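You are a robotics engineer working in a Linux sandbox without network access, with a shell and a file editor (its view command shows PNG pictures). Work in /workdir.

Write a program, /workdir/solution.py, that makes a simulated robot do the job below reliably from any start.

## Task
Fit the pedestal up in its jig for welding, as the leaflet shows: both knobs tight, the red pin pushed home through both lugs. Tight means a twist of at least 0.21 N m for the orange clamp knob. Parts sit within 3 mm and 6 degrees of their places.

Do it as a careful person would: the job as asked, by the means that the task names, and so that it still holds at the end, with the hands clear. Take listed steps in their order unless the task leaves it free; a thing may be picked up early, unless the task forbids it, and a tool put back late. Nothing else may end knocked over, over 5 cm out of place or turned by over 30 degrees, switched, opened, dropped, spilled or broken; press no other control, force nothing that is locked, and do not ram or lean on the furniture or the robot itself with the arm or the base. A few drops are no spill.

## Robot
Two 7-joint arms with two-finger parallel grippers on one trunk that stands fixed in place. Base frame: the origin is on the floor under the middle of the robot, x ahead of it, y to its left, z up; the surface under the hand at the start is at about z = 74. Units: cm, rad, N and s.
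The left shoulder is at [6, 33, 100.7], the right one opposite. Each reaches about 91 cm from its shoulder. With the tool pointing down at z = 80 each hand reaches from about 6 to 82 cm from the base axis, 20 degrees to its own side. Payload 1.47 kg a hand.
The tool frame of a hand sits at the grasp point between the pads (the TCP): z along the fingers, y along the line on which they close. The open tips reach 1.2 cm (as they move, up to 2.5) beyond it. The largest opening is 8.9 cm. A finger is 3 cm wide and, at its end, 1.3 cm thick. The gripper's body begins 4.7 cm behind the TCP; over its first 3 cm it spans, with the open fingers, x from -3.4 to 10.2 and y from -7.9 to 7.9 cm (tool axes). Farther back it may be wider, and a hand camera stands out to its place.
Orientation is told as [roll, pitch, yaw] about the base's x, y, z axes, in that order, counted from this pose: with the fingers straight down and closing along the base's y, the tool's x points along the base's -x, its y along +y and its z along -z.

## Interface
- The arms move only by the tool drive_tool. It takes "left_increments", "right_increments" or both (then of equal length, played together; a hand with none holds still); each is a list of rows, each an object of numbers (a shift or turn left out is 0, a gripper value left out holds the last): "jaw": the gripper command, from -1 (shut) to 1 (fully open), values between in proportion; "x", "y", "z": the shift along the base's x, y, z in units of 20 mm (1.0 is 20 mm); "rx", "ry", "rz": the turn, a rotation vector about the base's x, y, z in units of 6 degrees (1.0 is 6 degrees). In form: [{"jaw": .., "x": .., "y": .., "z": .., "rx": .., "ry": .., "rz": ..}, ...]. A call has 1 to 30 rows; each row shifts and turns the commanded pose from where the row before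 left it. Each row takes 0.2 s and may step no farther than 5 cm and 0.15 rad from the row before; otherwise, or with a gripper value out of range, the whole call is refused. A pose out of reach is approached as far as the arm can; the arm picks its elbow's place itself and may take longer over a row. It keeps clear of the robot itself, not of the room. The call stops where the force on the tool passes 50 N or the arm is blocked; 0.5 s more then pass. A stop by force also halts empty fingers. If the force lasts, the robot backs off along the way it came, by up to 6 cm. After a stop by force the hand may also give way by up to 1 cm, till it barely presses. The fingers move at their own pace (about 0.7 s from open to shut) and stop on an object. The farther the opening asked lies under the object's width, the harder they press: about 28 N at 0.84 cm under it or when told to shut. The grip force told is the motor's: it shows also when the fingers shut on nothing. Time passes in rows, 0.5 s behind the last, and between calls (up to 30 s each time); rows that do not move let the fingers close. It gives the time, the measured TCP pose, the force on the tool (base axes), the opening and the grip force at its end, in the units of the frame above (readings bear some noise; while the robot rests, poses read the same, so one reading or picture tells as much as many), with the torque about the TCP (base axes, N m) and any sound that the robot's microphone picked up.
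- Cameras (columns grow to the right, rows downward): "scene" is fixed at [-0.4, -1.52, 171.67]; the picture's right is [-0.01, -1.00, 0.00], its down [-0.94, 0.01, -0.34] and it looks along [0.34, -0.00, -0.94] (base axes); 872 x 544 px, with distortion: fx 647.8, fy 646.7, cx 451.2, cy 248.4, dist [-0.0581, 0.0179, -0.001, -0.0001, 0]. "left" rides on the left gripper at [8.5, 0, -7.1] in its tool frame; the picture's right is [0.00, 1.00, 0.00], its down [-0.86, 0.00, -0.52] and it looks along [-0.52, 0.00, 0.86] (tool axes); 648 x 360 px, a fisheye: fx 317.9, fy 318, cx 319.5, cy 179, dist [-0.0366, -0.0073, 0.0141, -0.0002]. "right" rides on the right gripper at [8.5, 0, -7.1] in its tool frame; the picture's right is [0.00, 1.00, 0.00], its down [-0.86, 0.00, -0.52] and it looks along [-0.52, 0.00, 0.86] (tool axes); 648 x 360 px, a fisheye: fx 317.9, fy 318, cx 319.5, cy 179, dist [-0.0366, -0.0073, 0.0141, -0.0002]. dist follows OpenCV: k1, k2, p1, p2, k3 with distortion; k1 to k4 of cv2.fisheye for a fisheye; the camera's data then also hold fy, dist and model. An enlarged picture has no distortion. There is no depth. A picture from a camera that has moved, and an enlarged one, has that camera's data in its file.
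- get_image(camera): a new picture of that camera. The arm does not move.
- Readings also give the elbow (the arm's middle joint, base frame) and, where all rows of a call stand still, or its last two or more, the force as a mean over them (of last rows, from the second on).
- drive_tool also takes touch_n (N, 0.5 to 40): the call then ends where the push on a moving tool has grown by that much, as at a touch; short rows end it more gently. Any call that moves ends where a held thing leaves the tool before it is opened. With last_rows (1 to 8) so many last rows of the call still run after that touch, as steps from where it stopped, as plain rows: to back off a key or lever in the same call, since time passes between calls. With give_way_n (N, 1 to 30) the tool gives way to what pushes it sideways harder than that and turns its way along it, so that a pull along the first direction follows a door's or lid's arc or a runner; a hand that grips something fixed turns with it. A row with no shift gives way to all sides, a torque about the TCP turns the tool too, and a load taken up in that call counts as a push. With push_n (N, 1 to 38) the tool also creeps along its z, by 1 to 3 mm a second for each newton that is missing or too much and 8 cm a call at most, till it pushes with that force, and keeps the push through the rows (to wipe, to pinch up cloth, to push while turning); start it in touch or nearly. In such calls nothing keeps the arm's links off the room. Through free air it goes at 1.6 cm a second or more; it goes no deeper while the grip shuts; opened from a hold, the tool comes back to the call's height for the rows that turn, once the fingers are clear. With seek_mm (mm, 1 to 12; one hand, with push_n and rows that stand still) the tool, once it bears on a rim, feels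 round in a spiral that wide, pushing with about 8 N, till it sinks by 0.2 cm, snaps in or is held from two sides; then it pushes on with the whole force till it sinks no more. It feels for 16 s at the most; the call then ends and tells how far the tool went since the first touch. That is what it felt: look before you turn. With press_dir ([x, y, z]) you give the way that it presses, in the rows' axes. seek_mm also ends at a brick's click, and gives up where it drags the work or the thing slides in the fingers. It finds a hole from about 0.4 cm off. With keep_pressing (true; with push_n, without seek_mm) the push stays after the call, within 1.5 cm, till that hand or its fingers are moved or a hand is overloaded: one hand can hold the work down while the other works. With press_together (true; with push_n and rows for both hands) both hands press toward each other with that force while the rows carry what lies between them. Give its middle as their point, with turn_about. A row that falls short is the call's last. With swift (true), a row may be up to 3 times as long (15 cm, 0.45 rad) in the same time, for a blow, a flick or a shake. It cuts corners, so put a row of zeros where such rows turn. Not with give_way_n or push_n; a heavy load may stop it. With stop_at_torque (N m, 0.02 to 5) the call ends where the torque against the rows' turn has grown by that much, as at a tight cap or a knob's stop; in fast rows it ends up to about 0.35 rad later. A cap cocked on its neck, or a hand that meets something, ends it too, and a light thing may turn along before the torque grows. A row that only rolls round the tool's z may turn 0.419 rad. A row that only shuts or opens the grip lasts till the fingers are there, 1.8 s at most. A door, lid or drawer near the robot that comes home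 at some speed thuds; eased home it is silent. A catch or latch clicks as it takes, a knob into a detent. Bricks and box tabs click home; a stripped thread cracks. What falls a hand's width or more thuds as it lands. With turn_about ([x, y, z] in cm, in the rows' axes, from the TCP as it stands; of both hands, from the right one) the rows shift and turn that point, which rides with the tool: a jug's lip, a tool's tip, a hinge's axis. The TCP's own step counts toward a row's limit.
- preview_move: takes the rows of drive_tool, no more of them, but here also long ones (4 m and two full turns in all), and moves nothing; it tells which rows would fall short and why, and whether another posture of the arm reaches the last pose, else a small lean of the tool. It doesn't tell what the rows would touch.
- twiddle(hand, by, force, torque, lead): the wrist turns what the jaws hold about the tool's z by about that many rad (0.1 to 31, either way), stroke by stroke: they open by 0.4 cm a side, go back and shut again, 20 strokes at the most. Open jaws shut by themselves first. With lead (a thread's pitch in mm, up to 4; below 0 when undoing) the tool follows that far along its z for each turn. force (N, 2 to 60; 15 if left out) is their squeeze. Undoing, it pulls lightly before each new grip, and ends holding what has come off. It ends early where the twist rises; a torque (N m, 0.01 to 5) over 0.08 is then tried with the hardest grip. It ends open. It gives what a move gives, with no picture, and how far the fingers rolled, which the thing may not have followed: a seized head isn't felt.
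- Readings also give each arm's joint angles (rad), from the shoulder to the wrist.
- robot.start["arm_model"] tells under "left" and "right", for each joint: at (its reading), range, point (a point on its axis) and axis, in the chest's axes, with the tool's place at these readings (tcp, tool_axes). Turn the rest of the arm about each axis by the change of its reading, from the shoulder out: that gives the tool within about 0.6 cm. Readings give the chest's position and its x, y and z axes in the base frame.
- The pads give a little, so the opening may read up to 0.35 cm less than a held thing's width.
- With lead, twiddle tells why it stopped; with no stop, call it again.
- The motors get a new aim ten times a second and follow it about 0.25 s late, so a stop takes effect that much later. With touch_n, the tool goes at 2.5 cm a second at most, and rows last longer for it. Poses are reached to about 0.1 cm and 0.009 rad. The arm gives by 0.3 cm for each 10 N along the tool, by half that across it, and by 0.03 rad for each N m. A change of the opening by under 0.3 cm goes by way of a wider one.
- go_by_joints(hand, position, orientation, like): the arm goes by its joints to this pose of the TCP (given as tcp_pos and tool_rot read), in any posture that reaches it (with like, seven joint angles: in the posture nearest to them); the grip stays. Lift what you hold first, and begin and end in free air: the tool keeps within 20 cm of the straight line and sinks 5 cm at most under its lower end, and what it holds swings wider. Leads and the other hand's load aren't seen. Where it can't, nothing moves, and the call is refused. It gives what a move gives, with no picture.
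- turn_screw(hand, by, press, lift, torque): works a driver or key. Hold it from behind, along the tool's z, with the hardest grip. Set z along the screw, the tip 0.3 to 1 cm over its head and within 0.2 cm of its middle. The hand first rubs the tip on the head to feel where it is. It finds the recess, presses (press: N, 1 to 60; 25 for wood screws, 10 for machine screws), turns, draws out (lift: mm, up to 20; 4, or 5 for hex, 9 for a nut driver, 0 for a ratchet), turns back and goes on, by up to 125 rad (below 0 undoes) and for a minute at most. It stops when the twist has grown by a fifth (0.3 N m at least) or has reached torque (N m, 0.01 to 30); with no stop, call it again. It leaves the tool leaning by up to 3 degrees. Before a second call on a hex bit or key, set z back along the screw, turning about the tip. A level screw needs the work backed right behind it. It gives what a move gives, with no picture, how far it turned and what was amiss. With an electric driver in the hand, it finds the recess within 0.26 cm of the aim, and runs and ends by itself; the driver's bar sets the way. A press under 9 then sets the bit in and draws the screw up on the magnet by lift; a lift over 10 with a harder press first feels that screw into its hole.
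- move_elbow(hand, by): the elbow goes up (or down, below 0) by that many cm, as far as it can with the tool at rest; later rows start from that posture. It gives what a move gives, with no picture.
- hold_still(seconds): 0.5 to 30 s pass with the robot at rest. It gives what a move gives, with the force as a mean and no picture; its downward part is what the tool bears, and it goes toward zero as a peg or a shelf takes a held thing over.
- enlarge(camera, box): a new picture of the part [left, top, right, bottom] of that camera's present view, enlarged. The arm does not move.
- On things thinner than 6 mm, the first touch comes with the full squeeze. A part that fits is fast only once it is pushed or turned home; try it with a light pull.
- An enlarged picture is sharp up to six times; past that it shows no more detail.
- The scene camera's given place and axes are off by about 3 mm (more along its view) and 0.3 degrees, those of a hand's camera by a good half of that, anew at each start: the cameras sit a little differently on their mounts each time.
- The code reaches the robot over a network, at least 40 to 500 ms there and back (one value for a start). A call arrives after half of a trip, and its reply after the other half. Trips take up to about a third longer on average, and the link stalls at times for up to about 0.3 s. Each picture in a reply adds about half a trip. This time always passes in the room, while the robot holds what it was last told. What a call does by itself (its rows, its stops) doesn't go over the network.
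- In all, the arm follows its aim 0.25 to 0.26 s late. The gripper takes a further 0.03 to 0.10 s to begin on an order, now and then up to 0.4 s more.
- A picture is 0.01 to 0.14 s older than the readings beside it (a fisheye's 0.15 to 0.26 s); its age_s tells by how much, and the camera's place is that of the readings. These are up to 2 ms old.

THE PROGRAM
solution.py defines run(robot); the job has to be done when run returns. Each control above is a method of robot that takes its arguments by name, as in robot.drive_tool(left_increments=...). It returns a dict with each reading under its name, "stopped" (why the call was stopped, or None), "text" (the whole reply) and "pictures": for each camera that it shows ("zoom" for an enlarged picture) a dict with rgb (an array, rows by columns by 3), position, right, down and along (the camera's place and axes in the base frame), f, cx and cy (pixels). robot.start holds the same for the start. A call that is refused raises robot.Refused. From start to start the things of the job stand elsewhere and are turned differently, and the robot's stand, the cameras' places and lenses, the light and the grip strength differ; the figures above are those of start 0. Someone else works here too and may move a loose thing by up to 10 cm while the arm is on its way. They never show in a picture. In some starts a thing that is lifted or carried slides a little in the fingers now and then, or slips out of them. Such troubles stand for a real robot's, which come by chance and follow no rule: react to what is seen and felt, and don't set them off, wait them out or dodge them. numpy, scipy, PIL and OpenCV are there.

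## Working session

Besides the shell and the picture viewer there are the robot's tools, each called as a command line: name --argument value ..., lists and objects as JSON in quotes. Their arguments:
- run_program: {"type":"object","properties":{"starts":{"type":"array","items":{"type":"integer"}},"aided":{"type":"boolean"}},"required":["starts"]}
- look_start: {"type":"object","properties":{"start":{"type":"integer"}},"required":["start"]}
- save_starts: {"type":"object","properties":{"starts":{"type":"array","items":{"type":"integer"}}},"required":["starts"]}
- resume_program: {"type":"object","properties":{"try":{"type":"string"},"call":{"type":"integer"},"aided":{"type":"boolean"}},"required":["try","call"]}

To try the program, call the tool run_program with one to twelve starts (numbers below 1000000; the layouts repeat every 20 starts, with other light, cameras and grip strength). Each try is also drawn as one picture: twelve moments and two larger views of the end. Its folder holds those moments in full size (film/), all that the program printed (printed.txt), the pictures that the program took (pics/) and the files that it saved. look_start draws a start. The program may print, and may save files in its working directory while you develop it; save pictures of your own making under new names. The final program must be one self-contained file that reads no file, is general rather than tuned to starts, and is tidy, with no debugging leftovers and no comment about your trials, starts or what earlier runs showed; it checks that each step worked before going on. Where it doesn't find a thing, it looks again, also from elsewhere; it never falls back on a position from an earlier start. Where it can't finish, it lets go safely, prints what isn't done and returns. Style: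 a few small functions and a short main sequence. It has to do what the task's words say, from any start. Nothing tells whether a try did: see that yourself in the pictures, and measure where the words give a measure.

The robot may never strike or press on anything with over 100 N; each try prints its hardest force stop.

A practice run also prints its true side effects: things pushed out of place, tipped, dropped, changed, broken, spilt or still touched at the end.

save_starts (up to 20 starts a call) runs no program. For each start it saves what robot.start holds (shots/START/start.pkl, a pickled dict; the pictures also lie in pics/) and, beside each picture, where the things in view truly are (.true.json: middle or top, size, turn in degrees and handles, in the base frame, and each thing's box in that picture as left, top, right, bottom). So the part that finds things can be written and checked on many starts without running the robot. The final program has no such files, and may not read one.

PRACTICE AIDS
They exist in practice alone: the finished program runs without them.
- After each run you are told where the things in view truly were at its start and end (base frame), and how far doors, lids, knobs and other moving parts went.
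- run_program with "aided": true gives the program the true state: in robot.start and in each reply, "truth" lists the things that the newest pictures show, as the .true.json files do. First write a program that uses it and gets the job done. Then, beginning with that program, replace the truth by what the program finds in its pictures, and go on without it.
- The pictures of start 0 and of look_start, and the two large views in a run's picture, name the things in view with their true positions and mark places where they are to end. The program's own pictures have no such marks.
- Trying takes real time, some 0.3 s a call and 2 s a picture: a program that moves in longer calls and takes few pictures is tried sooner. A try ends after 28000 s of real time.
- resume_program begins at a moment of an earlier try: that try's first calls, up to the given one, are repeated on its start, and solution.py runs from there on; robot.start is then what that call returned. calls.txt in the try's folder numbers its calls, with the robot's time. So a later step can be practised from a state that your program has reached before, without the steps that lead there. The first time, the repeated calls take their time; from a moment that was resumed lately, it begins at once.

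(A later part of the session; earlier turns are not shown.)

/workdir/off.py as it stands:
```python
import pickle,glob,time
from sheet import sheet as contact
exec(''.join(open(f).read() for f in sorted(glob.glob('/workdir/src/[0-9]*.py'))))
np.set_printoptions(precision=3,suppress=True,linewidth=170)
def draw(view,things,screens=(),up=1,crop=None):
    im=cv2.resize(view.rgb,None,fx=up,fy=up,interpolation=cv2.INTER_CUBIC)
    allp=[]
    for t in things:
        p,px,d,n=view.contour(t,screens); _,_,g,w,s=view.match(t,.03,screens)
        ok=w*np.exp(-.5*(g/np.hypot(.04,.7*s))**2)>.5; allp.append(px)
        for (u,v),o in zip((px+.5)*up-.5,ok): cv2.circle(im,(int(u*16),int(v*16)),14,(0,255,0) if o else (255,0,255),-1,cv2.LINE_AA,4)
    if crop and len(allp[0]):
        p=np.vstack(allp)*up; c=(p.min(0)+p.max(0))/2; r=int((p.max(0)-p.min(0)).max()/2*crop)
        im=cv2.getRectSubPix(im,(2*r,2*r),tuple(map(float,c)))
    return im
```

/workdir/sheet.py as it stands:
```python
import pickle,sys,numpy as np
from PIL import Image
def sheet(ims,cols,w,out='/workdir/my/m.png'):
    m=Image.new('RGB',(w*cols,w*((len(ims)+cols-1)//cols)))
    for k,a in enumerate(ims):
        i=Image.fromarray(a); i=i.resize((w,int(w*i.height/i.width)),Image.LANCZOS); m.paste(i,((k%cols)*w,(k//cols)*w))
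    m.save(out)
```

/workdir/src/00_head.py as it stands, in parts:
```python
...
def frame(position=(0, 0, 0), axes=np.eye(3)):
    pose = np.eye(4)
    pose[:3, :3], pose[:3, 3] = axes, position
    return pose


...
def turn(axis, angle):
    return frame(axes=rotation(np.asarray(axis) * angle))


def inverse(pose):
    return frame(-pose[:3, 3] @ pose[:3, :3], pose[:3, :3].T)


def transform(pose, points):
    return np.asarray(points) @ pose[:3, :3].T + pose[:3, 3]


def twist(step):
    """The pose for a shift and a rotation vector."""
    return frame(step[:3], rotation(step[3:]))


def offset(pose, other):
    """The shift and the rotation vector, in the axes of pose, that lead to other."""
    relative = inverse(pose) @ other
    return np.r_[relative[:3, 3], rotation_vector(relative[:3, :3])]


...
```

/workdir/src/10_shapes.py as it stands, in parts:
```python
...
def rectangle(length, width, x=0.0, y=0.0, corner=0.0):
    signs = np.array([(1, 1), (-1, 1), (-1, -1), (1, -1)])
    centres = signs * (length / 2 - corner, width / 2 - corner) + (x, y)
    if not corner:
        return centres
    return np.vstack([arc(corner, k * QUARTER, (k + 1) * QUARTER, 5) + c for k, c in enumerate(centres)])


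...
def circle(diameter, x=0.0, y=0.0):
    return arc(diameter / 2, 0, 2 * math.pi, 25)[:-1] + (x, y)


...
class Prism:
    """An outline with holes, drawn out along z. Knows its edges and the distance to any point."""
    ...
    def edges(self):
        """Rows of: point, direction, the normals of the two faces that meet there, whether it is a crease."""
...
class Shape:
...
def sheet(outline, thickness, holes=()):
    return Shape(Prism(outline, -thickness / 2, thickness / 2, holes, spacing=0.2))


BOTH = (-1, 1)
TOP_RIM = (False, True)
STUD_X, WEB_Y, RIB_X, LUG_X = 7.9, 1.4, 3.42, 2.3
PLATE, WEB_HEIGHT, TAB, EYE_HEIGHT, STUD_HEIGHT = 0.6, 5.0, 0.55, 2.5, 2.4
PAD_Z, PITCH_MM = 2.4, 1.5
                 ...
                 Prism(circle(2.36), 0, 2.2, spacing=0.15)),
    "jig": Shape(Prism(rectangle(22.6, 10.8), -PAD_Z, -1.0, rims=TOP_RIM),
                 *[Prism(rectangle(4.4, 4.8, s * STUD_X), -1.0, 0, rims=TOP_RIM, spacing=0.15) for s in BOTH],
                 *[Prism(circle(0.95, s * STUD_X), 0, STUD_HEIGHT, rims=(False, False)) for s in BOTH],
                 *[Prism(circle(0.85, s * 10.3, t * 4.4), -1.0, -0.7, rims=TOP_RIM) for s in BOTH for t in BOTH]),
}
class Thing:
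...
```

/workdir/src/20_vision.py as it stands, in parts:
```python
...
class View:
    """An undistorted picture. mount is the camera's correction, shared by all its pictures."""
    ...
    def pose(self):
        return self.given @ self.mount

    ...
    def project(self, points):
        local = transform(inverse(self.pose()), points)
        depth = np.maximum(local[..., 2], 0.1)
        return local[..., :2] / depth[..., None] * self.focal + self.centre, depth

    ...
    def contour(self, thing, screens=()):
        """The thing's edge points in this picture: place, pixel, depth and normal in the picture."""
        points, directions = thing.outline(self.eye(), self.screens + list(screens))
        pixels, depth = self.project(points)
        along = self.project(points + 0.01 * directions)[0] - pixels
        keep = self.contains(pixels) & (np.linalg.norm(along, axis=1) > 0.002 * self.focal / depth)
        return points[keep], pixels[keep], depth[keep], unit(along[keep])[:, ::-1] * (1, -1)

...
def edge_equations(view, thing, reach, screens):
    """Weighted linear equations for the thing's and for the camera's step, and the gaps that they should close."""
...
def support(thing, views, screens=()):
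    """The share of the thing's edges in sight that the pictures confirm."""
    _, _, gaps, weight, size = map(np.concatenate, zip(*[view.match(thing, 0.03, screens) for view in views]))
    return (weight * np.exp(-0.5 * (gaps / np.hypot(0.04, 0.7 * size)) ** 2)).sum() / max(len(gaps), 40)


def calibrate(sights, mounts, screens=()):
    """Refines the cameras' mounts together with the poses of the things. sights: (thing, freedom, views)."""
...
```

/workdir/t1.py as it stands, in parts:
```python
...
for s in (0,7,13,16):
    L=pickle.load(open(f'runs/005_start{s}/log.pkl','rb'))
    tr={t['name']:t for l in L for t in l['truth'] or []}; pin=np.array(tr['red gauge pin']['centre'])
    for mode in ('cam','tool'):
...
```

View /workdir/my/m.png

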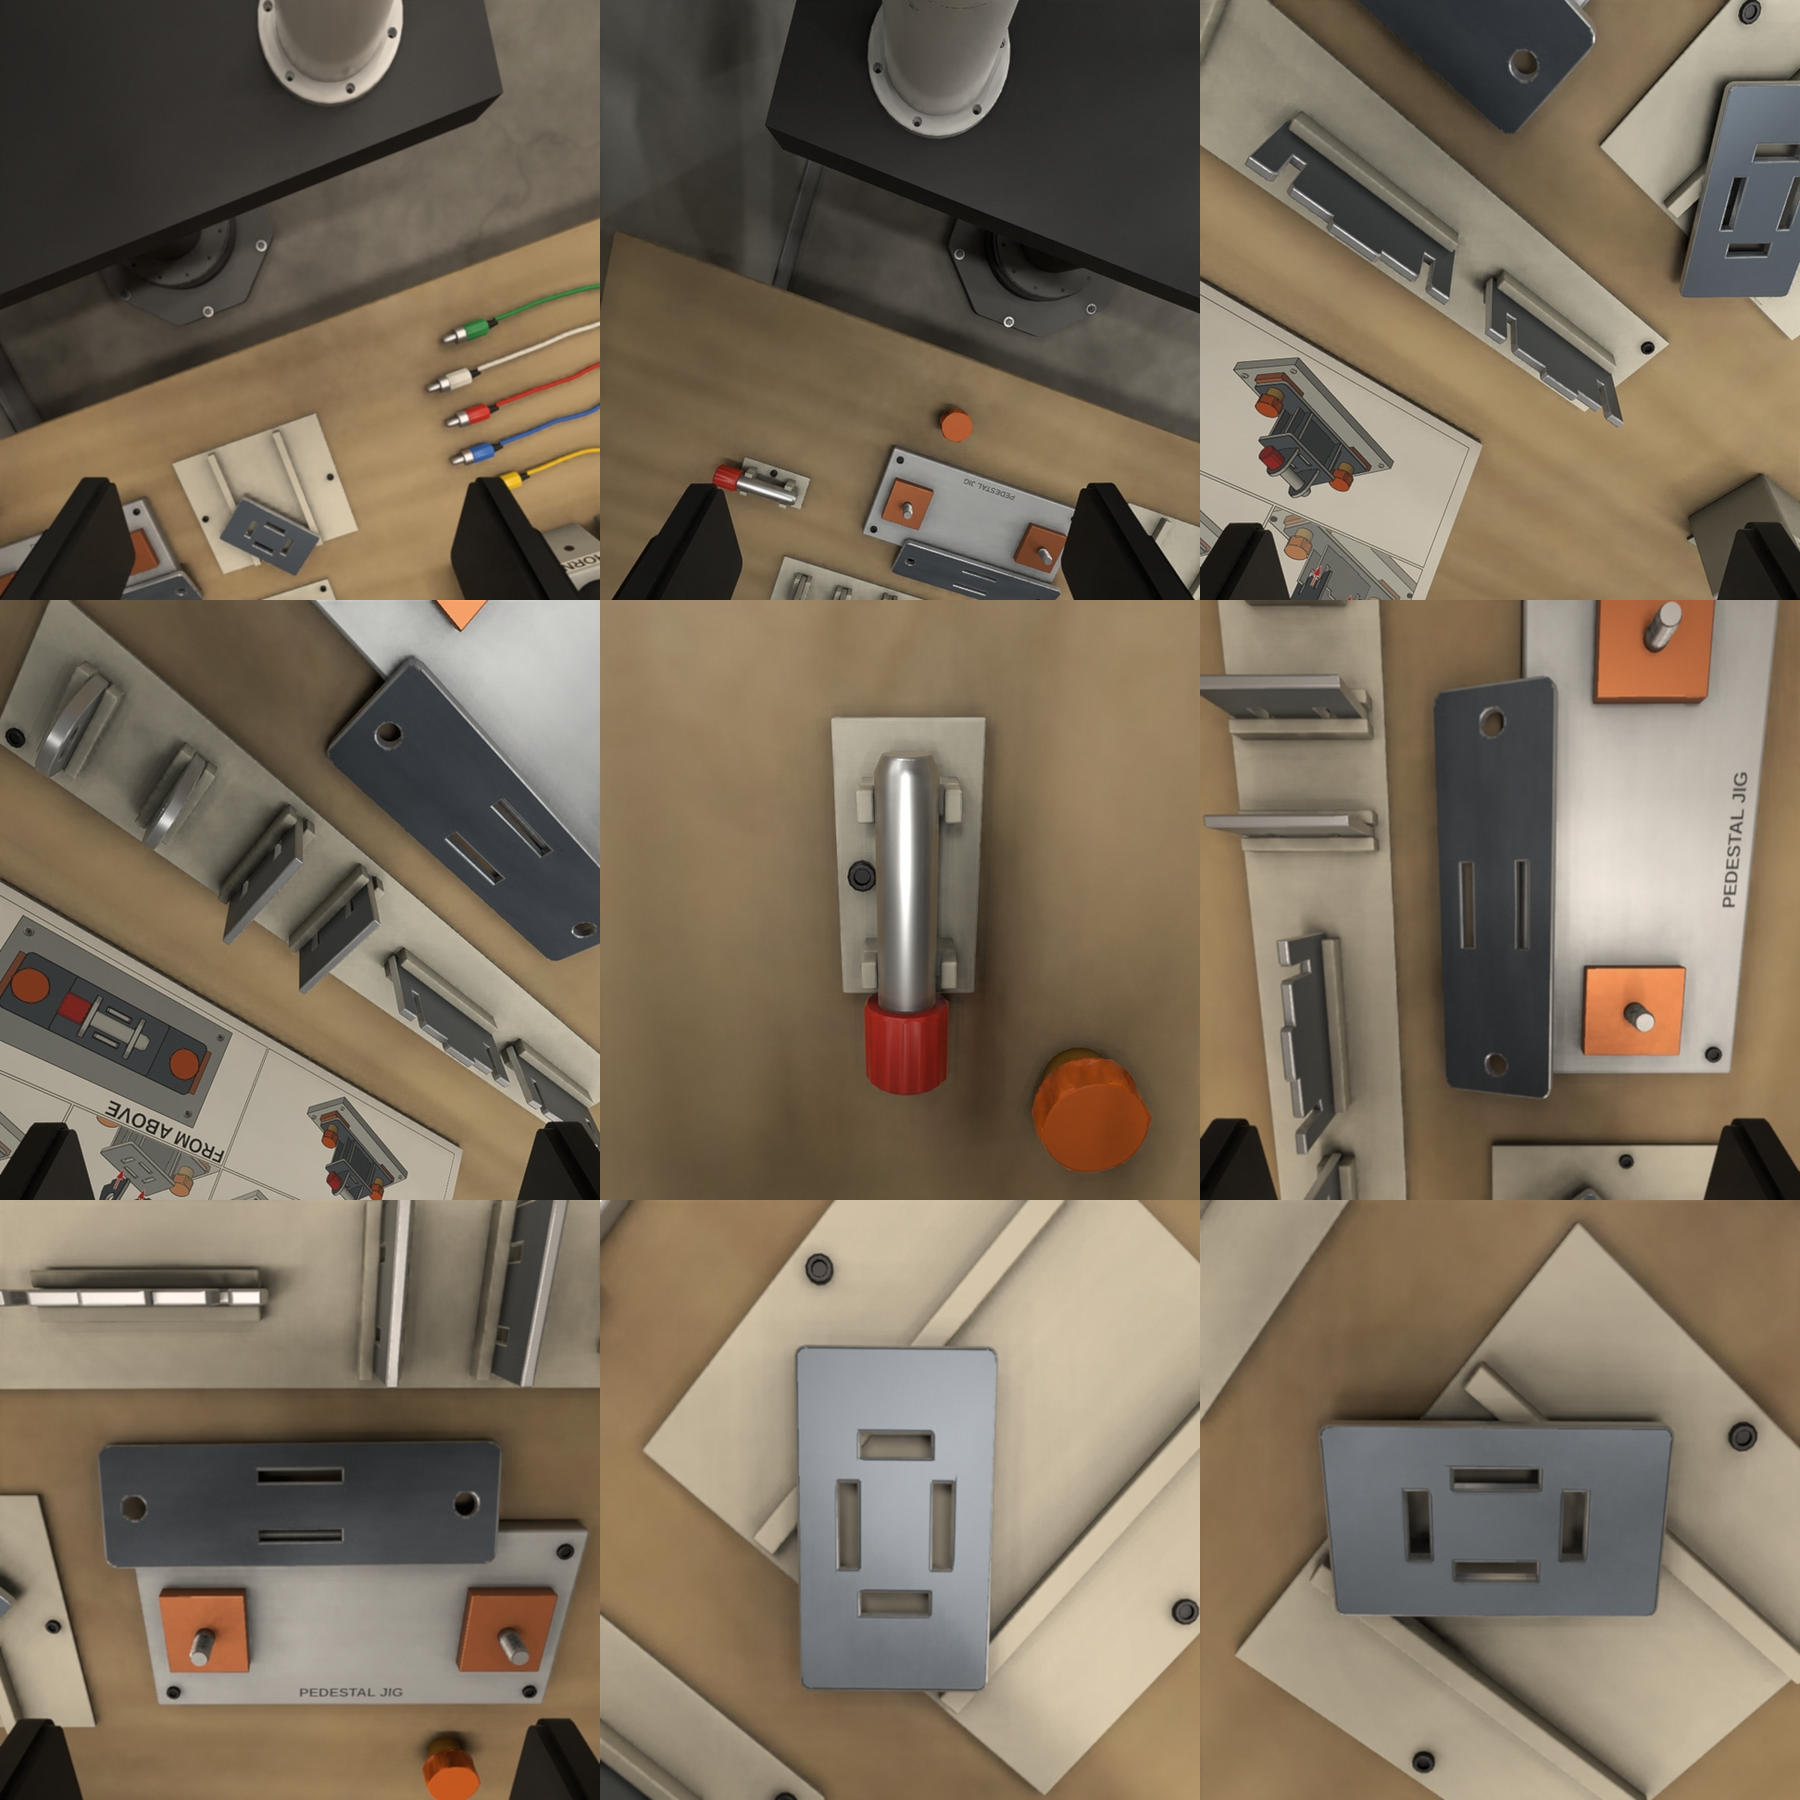

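```bash
cd /workdir && cat > t3.py <<'E'
from off import *
def build(p):
    return Shape(Prism(rectangle(2*p[0],2*p[1]),-2.4,p[2],rims=TOP_RIM),
      *[Prism(rectangle(p[4]-p[3],2*p[5],s*(p[3]+p[4])/2),p[2],0,rims=TOP_RIM,spacing=.15) for s in BOTH],
      *[Prism(circle(0.95,s*STUD_X),0,STUD_HEIGHT,rims=(False,False)) for s in BOTH],
      *[Prism(circle(2*p[8],s*p[6],t*p[7]),p[2],p[9],rims=TOP_RIM) for s in BOTH for t in BOTH])
def jac(q,p):
    D=np.zeros((len(q),3,10)); ax,ay=np.abs(q[:,0]),np.abs(q[:,1]); sx,sy=np.sign(q[:,0]),np.sign(q[:,1]); e=lambda a,b:abs(a-b)<1e-4
    base=e(q[:,2],p[2]); pad=e(q[:,2],0); sc=e(q[:,2],p[9])
    D[:,0,0]=base*e(ax,p[0])*sx; D[:,1,1]=base*e(ay,p[1])*sy; D[:,2,2]=base
    D[:,0,3]=pad*e(ax,p[3])*sx; D[:,0,4]=pad*e(ax,p[4])*sx; D[:,1,5]=pad*e(ay,p[5])*sy
    D[:,0,6]=sc*sx; D[:,1,7]=sc*sy; D[:,0,8]=sc*sx*(ax-p[6])/p[8]; D[:,1,8]=sc*sy*(ay-p[7])/p[8]; D[:,2,9]=sc
    return D
p=np.array([11.3,5.4,-1,5.75,10.1,2.4,10.3,4.4,.425,-.7]); S=[]
for s in (0,7,13,16):
    L=pickle.load(open(f'runs/005_start{s}/log.pkl','rb'))
    tr={t['name']:t for l in L for t in l['truth'] or []}; pin=np.array(tr['red gauge pin']['centre'])
    M={h:np.eye(4) for h in HANDS}; V=[View(l['pic'],M[l['hand']]) for l in L if l['tag']=='jig']
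    j=Thing('jig',frame([pin[0]-3.4,pin[1]+24,76.4])@turn(Z,QUARTER),build(p)); fit(j,V,.6,ON_TABLE); calibrate([(j,ON_TABLE,V)],M.values()); S.append((j,V,M,pin))
for it in range(14):
    sc=max(.03,.1*.8**it)
    dev=np.r_[[1]*10,np.tile(np.r_[3,3,.3,1e-4,1e-4,.2,[.2]*3,[.004]*3,[.2]*3,[.004]*3],4)]; A=np.diag(1/dev**2); b=np.zeros(len(dev))
    for k,(j,V,M,_) in enumerate(S):
        j.shape=build(p); o=10+18*k
        b[o+6:o+18]=np.r_[offset(M['left'],np.eye(4)),offset(M['right'],np.eye(4))]/dev[o+6:o+18]**2
        for v in V:
            a,c,g=edge_equations(v,j,sc,()); q=transform(inverse(j.pose),v.contour(j)[0])
            R=np.zeros((len(g),len(dev))); R[:,o:o+6]=a; cc=o+6+6*(v.mount is M['right']); R[:,cc:cc+6]=c; R[:,:10]=np.einsum('ni,nij->nj',a[:,:3],jac(q,p))
            A+=R.T@R; b+=R.T@g
    x=np.linalg.solve(A,b); p+=x[:10]
    for k,(j,V,M,_) in enumerate(S):
        o=10+18*k; j.pose=j.pose@twist(x[o:o+6]); M['left'][:]=M['left']@twist(x[o+6:o+12]); M['right'][:]=M['right']@twist(x[o+12:o+18])
print(p)
for j,V,M,pin in S:
    j.shape=build(p); print('%.2f'%support(j,V),j.pose[:3,3]-[pin[0],pin[1],0],*[offset(np.eye(4),m)*[1,1,1,57,57,57] for m in M.values()])
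j,V,M,_=S[2]; contact([draw(v,[j],up=2,crop=1.05) for v in (V[0],V[2])],2,950)
E
python3 t3.py
python3 - <<'E'
import json,glob,numpy as np
for s in range(20):
    T={}
    for f in glob.glob(f'/workdir/shots/{s}/pics/*.true.json'):
        d=json.load(open(f)); d=d if isinstance(d,list) else d.get('things',d)
        for t in d:
            if all(np.abs(np.array(t['centre'])-u['centre']).max()>.2 for u in T.get(t['name'],[])): T.setdefault(t['name'],[]).append(t)
    P=None
    if 'red gauge pin' in T: P=np.array(T['red gauge pin'][0]['centre'])
    elif 'long web' in T: P=np.array(min(t['centre'] for t in T['long web']))-[12.1,33,0]
    J=P+[-3.4,24,0]; J[2]=74
    f=lambda n:' '.join('(%.0f,%.0f,%.1f|%d,%d)'%(*(np.array(t['centre'])-J),t.get('yaw',0),t.get('tilt',0)) for t in T.get(n,[]))
    print(s,'J %.0f %.0f'%tuple(J[:2]),'F',f('long foot plate'),'T',f('short top plate'),'K',f('orange clamp knob'),'L',f('pedestal leaflet'))
E
```

```text
[11.434  5.429 -1.036  5.824 10.186  2.406 10.392  4.393  0.419 -0.847]
0.85 [-3.44  23.997 76.325] [ 0.002  0.131 -0.093 -0.144 -0.151 -0.037] [ 0.008 -0.001  0.031  0.086 -0.171  0.072]
0.72 [-3.339 24.112 76.349] [ 0.129  0.178 -0.107 -0.013  0.084  0.03 ] [-0.031 -0.045  0.121 -0.031  0.045 -0.076]
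0.81 [-3.436 23.964 76.363] [-0.013 -0.039  0.081  0.063 -0.051 -0.002] [ 0.064  0.056 -0.07  -0.034 -0.089  0.02 ]
0.78 [-3.407 23.988 76.36 ] [-0.08  -0.041  0.209 -0.119 -0.088 -0.118] [ 0.042 -0.025 -0.143 -0.018  0.079  0.058]
0 J 37 -3 F (-10,20,1.0|113,15) T (4,29,1.7|-94,13) K (6,-33,1.6|-47,0) (24,-17,1.6|80,0) L (32,8,13.3|-91,0)
1 J 42 -18 F (-9,25,1.5|-107,13) T (6,13,1.3|101,20) K (16,-25,1.6|165,0) (-3,-38,1.6|-165,0) L (35,-8,13.3|-81,0)
2 J 37 -13 F (3,19,1.3|-15,12) T (-10,6,0.3|-86,0) K (-15,-10,1.6|101,0) (-6,-29,1.6|156,0) L (34,5,13.3|-93,0)
3 J 47 -18 F (-8,23,1.7|102,17) T (6,32,1.1|-40,16) K (-9,-4,1.6|36,0) (-11,-14,1.6|136,0) L (37,3,13.3|-95,0)
4 J 47 -13 F (-7,26,1.7|-80,0) T (6,30,1.4|-31,13) K (-9,11,1.6|-64,0) (2,-15,1.6|86,0) L 
5 J 47 -13 F (4,30,1.5|-138,8) T (-9,5,1.2|21,9) K (-4,-17,1.6|-110,0) (12,-26,1.6|24,0) L (36,-3,13.3|-89,0)
6 J 42 -13 F (4,14,1.3|-177,10) T (9,32,1.1|-85,16) K (-8,-13,1.6|177,0) (-13,-6,1.6|45,0) L (35,6,13.3|-99,0)
7 J 47 -13 F (7,3,1.3|-90,20) T (4,23,1.7|41,0) K (9,-30,1.6|-51,0) (-10,-6,1.6|-90,0) L 
8 J 37 -3 F (-12,4,0.3|99,0) T (8,27,1.3|-143,13) K (-1,-35,1.6|-111,0) (-7,-27,1.6|156,0) L (35,-1,13.3|-89,0)
9 J 37 -3 F (-10,23,1.3|-74,21) T (2,33,1.1|-108,9) K (-12,0,1.6|145,0) (7,4,1.6|173,0) L (32,-2,13.3|-87,0)
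10 J 42 -18 F (-8,26,1.6|-79,16) T (5,4,1.7|-104,0) K (-4,-17,1.6|65,0) (-9,5,1.6|-13,0) L (34,3,13.3|-83,0)
11 J 42 -23 F (-9,22,1.5|123,10) T (6,17,1.6|-132,16) K (2,-33,1.6|140,0) (-5,-24,1.6|124,0) L 
12 J 47 -13 F (-8,19,1.6|-117,8) T (14,34,0.3|-175,0) K (4,14,1.6|31,0) (-7,-17,1.6|-8,0) L 
13 J 47 -18 F (-4,33,1.2|57,6) T (10,17,1.2|97,9) K (15,-29,1.6|13,0) (1,-15,1.6|-78,0) L 
14 J 42 -18 F (-7,32,1.4|72,6) T (16,35,0.3|-89,0) K (20,-24,1.6|-65,0) (-4,-14,1.6|-80,0) L (34,12,13.3|-78,0)
15 J 37 -3 F (-10,20,1.2|-91,17) T (-13,2,0.3|-91,0) K (-10,-21,1.6|-83,0) (7,-4,1.6|-165,0) L (33,-11,13.3|-90,0)
16 J 42 -18 F (-6,1,1.6|-15,8) T (-11,34,0.5|0,3) K (-7,-18,1.6|43,0) (11,-25,1.6|-113,0) L (32,7,13.3|-86,0)
17 J 42 -13 F (-8,24,1.6|-64,12) T (9,32,1.1|-103,9) K (-13,-2,1.6|-23,0) (-5,-22,1.6|95,0) L (36,-0,13.3|-87,0)
18 J 42 -18 F (6,-7,1.4|-84,18) T (2,28,1.7|-169,0) K (-12,5,1.6|-175,0) (20,-23,1.6|-145,0) L 
19 J 47 -13 F (-8,17,1.3|75,6) T (4,19,1.4|65,12) K (11,-24,1.6|-179,0) (-12,-10,1.6|25,0) L 
```

View /workdir/my/m.png

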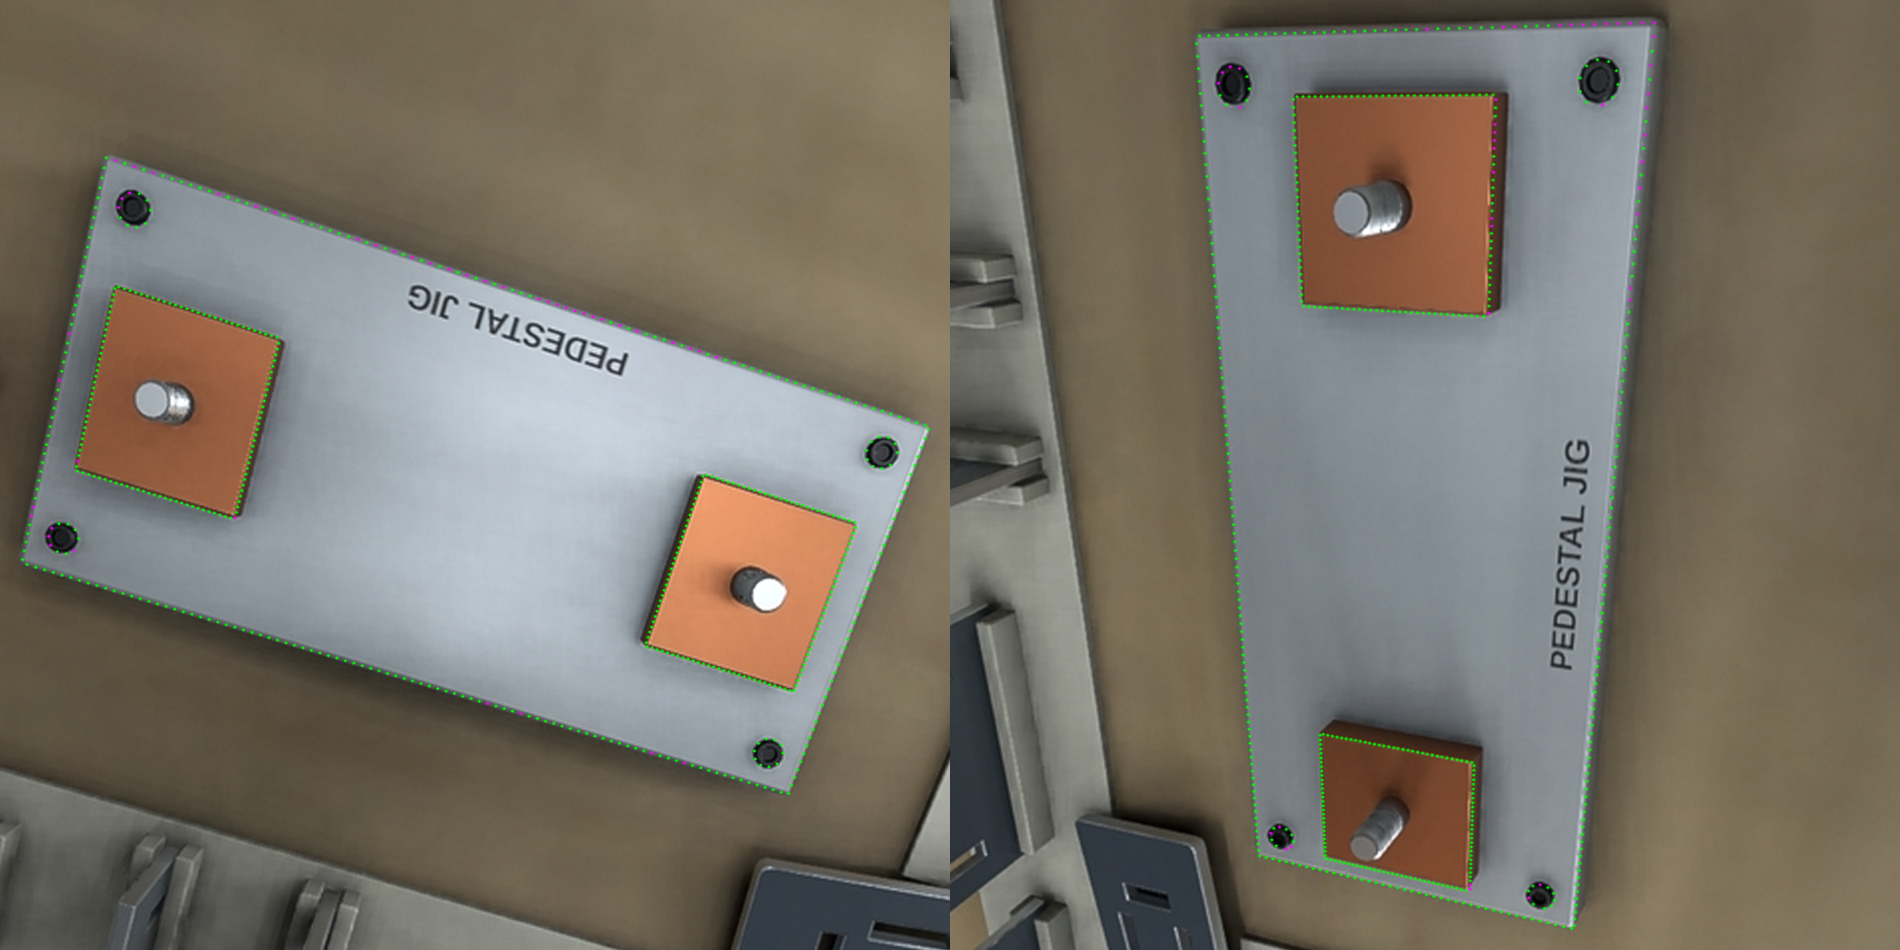

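```bash
cd /workdir && python3 - <<'E'
import re
s=open('src/10_shapes.py').read()
s=s.replace('STUD_X, WEB_Y, RIB_X, LUG_X = 7.9,','STUD_X, WEB_Y, RIB_X, LUG_X = 8.0,').replace('rectangle(22.6, 10.8), -PAD_Z, -1.0','rectangle(22.87, 10.86), -PAD_Z, -1.03').replace('rectangle(4.4, 4.8, s * STUD_X), -1.0','rectangle(4.37, 4.8, s * STUD_X), -1.03').replace('circle(0.85, s * 10.3, t * 4.4), -1.0, -0.7','circle(0.84, s * 10.4, t * 4.4), -1.03, -0.85')
open('src/10_shapes.py','w').write(s)
E
cat > geo.py <<'E'
from off import *
def fitgeo(build,p,sights,sd=.3,its=10,start=.12):
    """sights: (thing, freedom, views, screens)"""
    p=np.array(p,float); n=len(p)
    for it in range(its):
        sc=max(.03,start*.75**it); sh=build(p); others=[build(p+.01*e) for e in np.eye(n)]
        dev=np.r_[[sd]*n,np.concatenate([f for _,f,_,_ in sights])]; A=np.diag(1/dev**2); b=np.zeros(len(dev))
        D=[]
        for o in others:
            d=o.edges[None,:,:3]-sh.edges[:,None,:3]; c=np.linalg.norm(d,axis=2)+3*(1-np.abs(sh.edges[:,3:6]@o.edges[:,3:6].T)); d=d[np.arange(len(d)),c.argmin(1)]
            d-=(d*sh.edges[:,3:6]).sum(1)[:,None]*sh.edges[:,3:6]; D.append(np.where(np.linalg.norm(d,axis=1)[:,None]<.025,d/.01,0))
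        D=np.array(D)
        for k,(t,_,V,scr) in enumerate(sights):
            t.shape=sh
            for v in V:
                a,c,g=edge_equations(v,t,sc,scr)
                if not len(g): continue
                q=transform(inverse(t.pose),v.contour(t,scr)[0]); i=np.linalg.norm(q[:,None]-sh.edges[None,:,:3],axis=2).argmin(1)
                R=np.zeros((len(g),len(dev))); R[:,n+6*k:n+6*k+6]=a; R[:,:n]=np.einsum('ni,pni->np',a[:,:3],D[:,i]); A+=R.T@R; b+=R.T@g
        x=np.linalg.solve(A,b); p+=x[:n]
        for k,(t,_,_,_) in enumerate(sights): t.pose=t.pose@twist(x[n+6*k:n+6*k+6])
    for t,_,_,_ in sights: t.shape=build(p)
    print(p,'support',[round(support(t,V,scr),2) for t,_,V,scr in sights]); return p
def load():
  S=[]
  for s in (0,7,13,16):
    L=pickle.load(open(f'runs/005_start{s}/log.pkl','rb'))
    pin=np.array([t for l in L for t in l['truth'] or [] if t['name']=='red gauge pin'][0]['centre'])
    M={h:np.eye(4) for h in HANDS}; V={}
    for l in L:
        if l['tag']!='survey': V.setdefault(l['tag'],[]).append(View(l['pic'],M[l['hand']]))
    j=Thing('jig',frame([pin[0]-3.4,pin[1]+24,76.4])@turn(Z,QUARTER)); fit(j,V['jig'],.6,ON_TABLE); calibrate([(j,ON_TABLE,V['jig'])],M.values()); S.append((j,V,L,pin))
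  return S
E
cat > t4.py <<'E'
from geo import *
S=load()
fitgeo(lambda p:Shape(*[Prism(circle(p[2],s*p[0]),0,p[1],rims=TOP_RIM,spacing=.1) for s in BOTH]),[8,2.4,.8],[(Thing('jig',j.pose),[1e-4]*6,V['jig'],()) for j,V,_,_ in S])
def init(kind,name,L,V):
    t=[t for l in L for t in l['truth'] or [] if t['name']==name][0]; best=None
    for a in range(0,360,45):
        th=Thing(kind,frame(t['centre'])@turn([np.cos(np.radians(a)),np.sin(np.radians(a)),0],np.radians(t['tilt']))@turn(Z,np.radians(t['yaw']))); q=fit(th,V,.4)
        if best is None or q>best[0]: best=q,th
    print(t['size'],t['centre'],best[1].pose[:3,3],end=' '); print(); return best[1]
F=[(init('foot plate','long foot plate',L,V['foot']),ANY_POSE,V['foot'],()) for j,V,L,_ in S]
fitgeo(lambda p:sheet(rectangle(p[0],p[1],corner=.5),p[7],[rectangle(p[2],p[3],y=s*p[4]) for s in BOTH]+[circle(p[5],s*p[6]) for s in BOTH]),[19.2,5.8,4.08,.66,1.4,1.12,8,.55],F)
T=[(init('top plate','short top plate',L,V['top']),ANY_POSE,V['top'],()) for j,V,L,_ in S]
fitgeo(lambda p:sheet(rectangle(p[0],p[1],corner=.25),p[8],[rectangle(p[2],p[3],y=s*p[4]) for s in BOTH]+[rectangle(p[5],p[6],x=s*p[7]) for s in BOTH]),[10,5.8,2.56,.66,1.4,.76,2.16,2.3,.55],T)
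contact([draw(F[1][2][1],[F[1][0]],up=3,crop=.6),draw(T[1][2][1],[T[1][0]],up=3,crop=1.05)],2,950)
E
python3 t4.py
```

```text
[7.989 2.252 0.81 ] support [np.float64(0.79), np.float64(0.78), np.float64(0.81), np.float64(0.81)]
[19.2, 5.8, 0.6] [26.6, 17.5, 75.0] [26.541 17.526 74.879] 
[19.2, 5.8, 0.6] [53.7, -10.0, 75.3] [53.769 -9.981 75.   ] 
[19.2, 5.8, 0.6] [42.7, 15.2, 75.2] [42.623 15.154 75.181] 
[19.2, 5.8, 0.6] [36.1, -17.3, 75.6] [ 36.085 -17.298  75.532] 
[19.107  5.766  4.045  0.621  1.406  1.118  7.97   0.633] support [np.float64(0.77), np.float64(0.71), np.float64(0.82), np.float64(0.79)]
[10.0, 5.8, 0.6] [41.4, 25.8, 75.7] [41.312 25.846 75.537] 
[10.0, 5.8, 0.6] [50.5, 10.4, 75.7] [50.564 10.457 75.427] 
[10.0, 5.8, 0.6] [56.7, -1.4, 75.2] [56.587 -1.394 74.98 ] 
[10.0, 5.8, 0.6] [30.8, 15.8, 74.5] [30.771 15.781 74.288] 
[9.961 5.772 2.55  0.59  1.403 0.71  2.091 2.302 0.591] support [np.float64(0.78), np.float64(0.74), np.float64(0.82), np.float64(0.82)]
```

View /workdir/my/m.png

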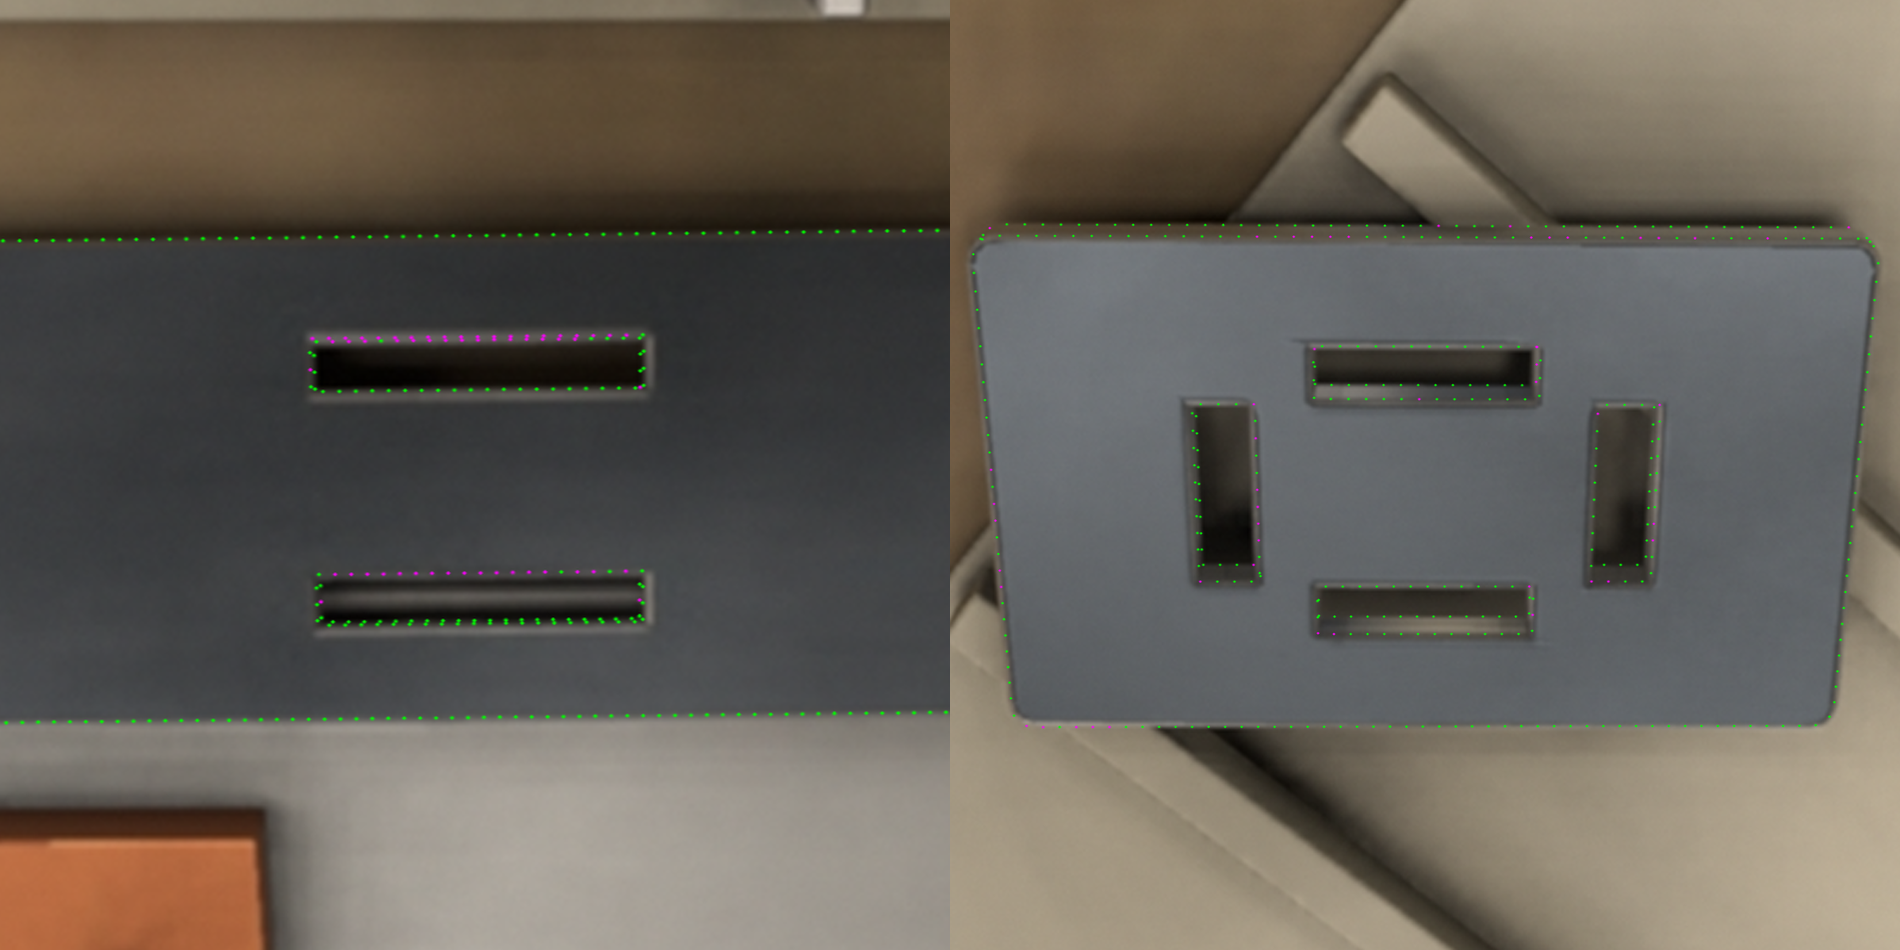

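```bash
cd /workdir && cat >> geo.py <<'E'
def ortho(v,pose,x0,x1,y0,y1,z,sc):
    xs,ys=np.meshgrid(np.arange(x0,x1,1/sc),np.arange(y1,y0,-1/sc)); P=transform(pose,np.dstack([xs,ys,np.full_like(xs,z)]))
    im=cv2.remap(v.rgb,v.project(P)[0].astype(np.float32),None,cv2.INTER_CUBIC)
    for x in range(math.ceil(x0),int(x1)+1):
        for y in range(math.ceil(y0),int(y1)+1):
            c=(int((x-x0)*sc),int((y1-y)*sc)); cv2.circle(im,c,2 if x%5==0 and y%5==0 else 1,(255,0,0),-1)
            if x%5==0 and y%5==0: cv2.putText(im,f'{x},{y}',c,0,.4,(0,0,255))
    return im
E
cat > t5.py <<'E'
from geo import *
S=load(); j,V,L,_=S[1]; J=frame(np.r_[j.pose[:2,3],74])
ims=[ortho(V['top'][0],J,-9,11,11,31,.4,32),ortho(S[0][1]['top'][0],frame(np.r_[S[0][0].pose[:2,3],74]),-9,11,11,31,.4,32),ortho(S[3][1]['top'][1],frame(np.r_[S[3][0].pose[:2,3],74]),-12,8,11,31,.4,32),
 ortho(V['pin'][0],J,-2,9,-28.5,-17.5,.4,58),ortho(V['rack'][0],J,5,27,6,28,.4,29),ortho(V['rack'][1],J,5,27,-20,2,.4,29)]
contact(ims,3,640)
E
python3 t5.py
```

```text
(no output)
```

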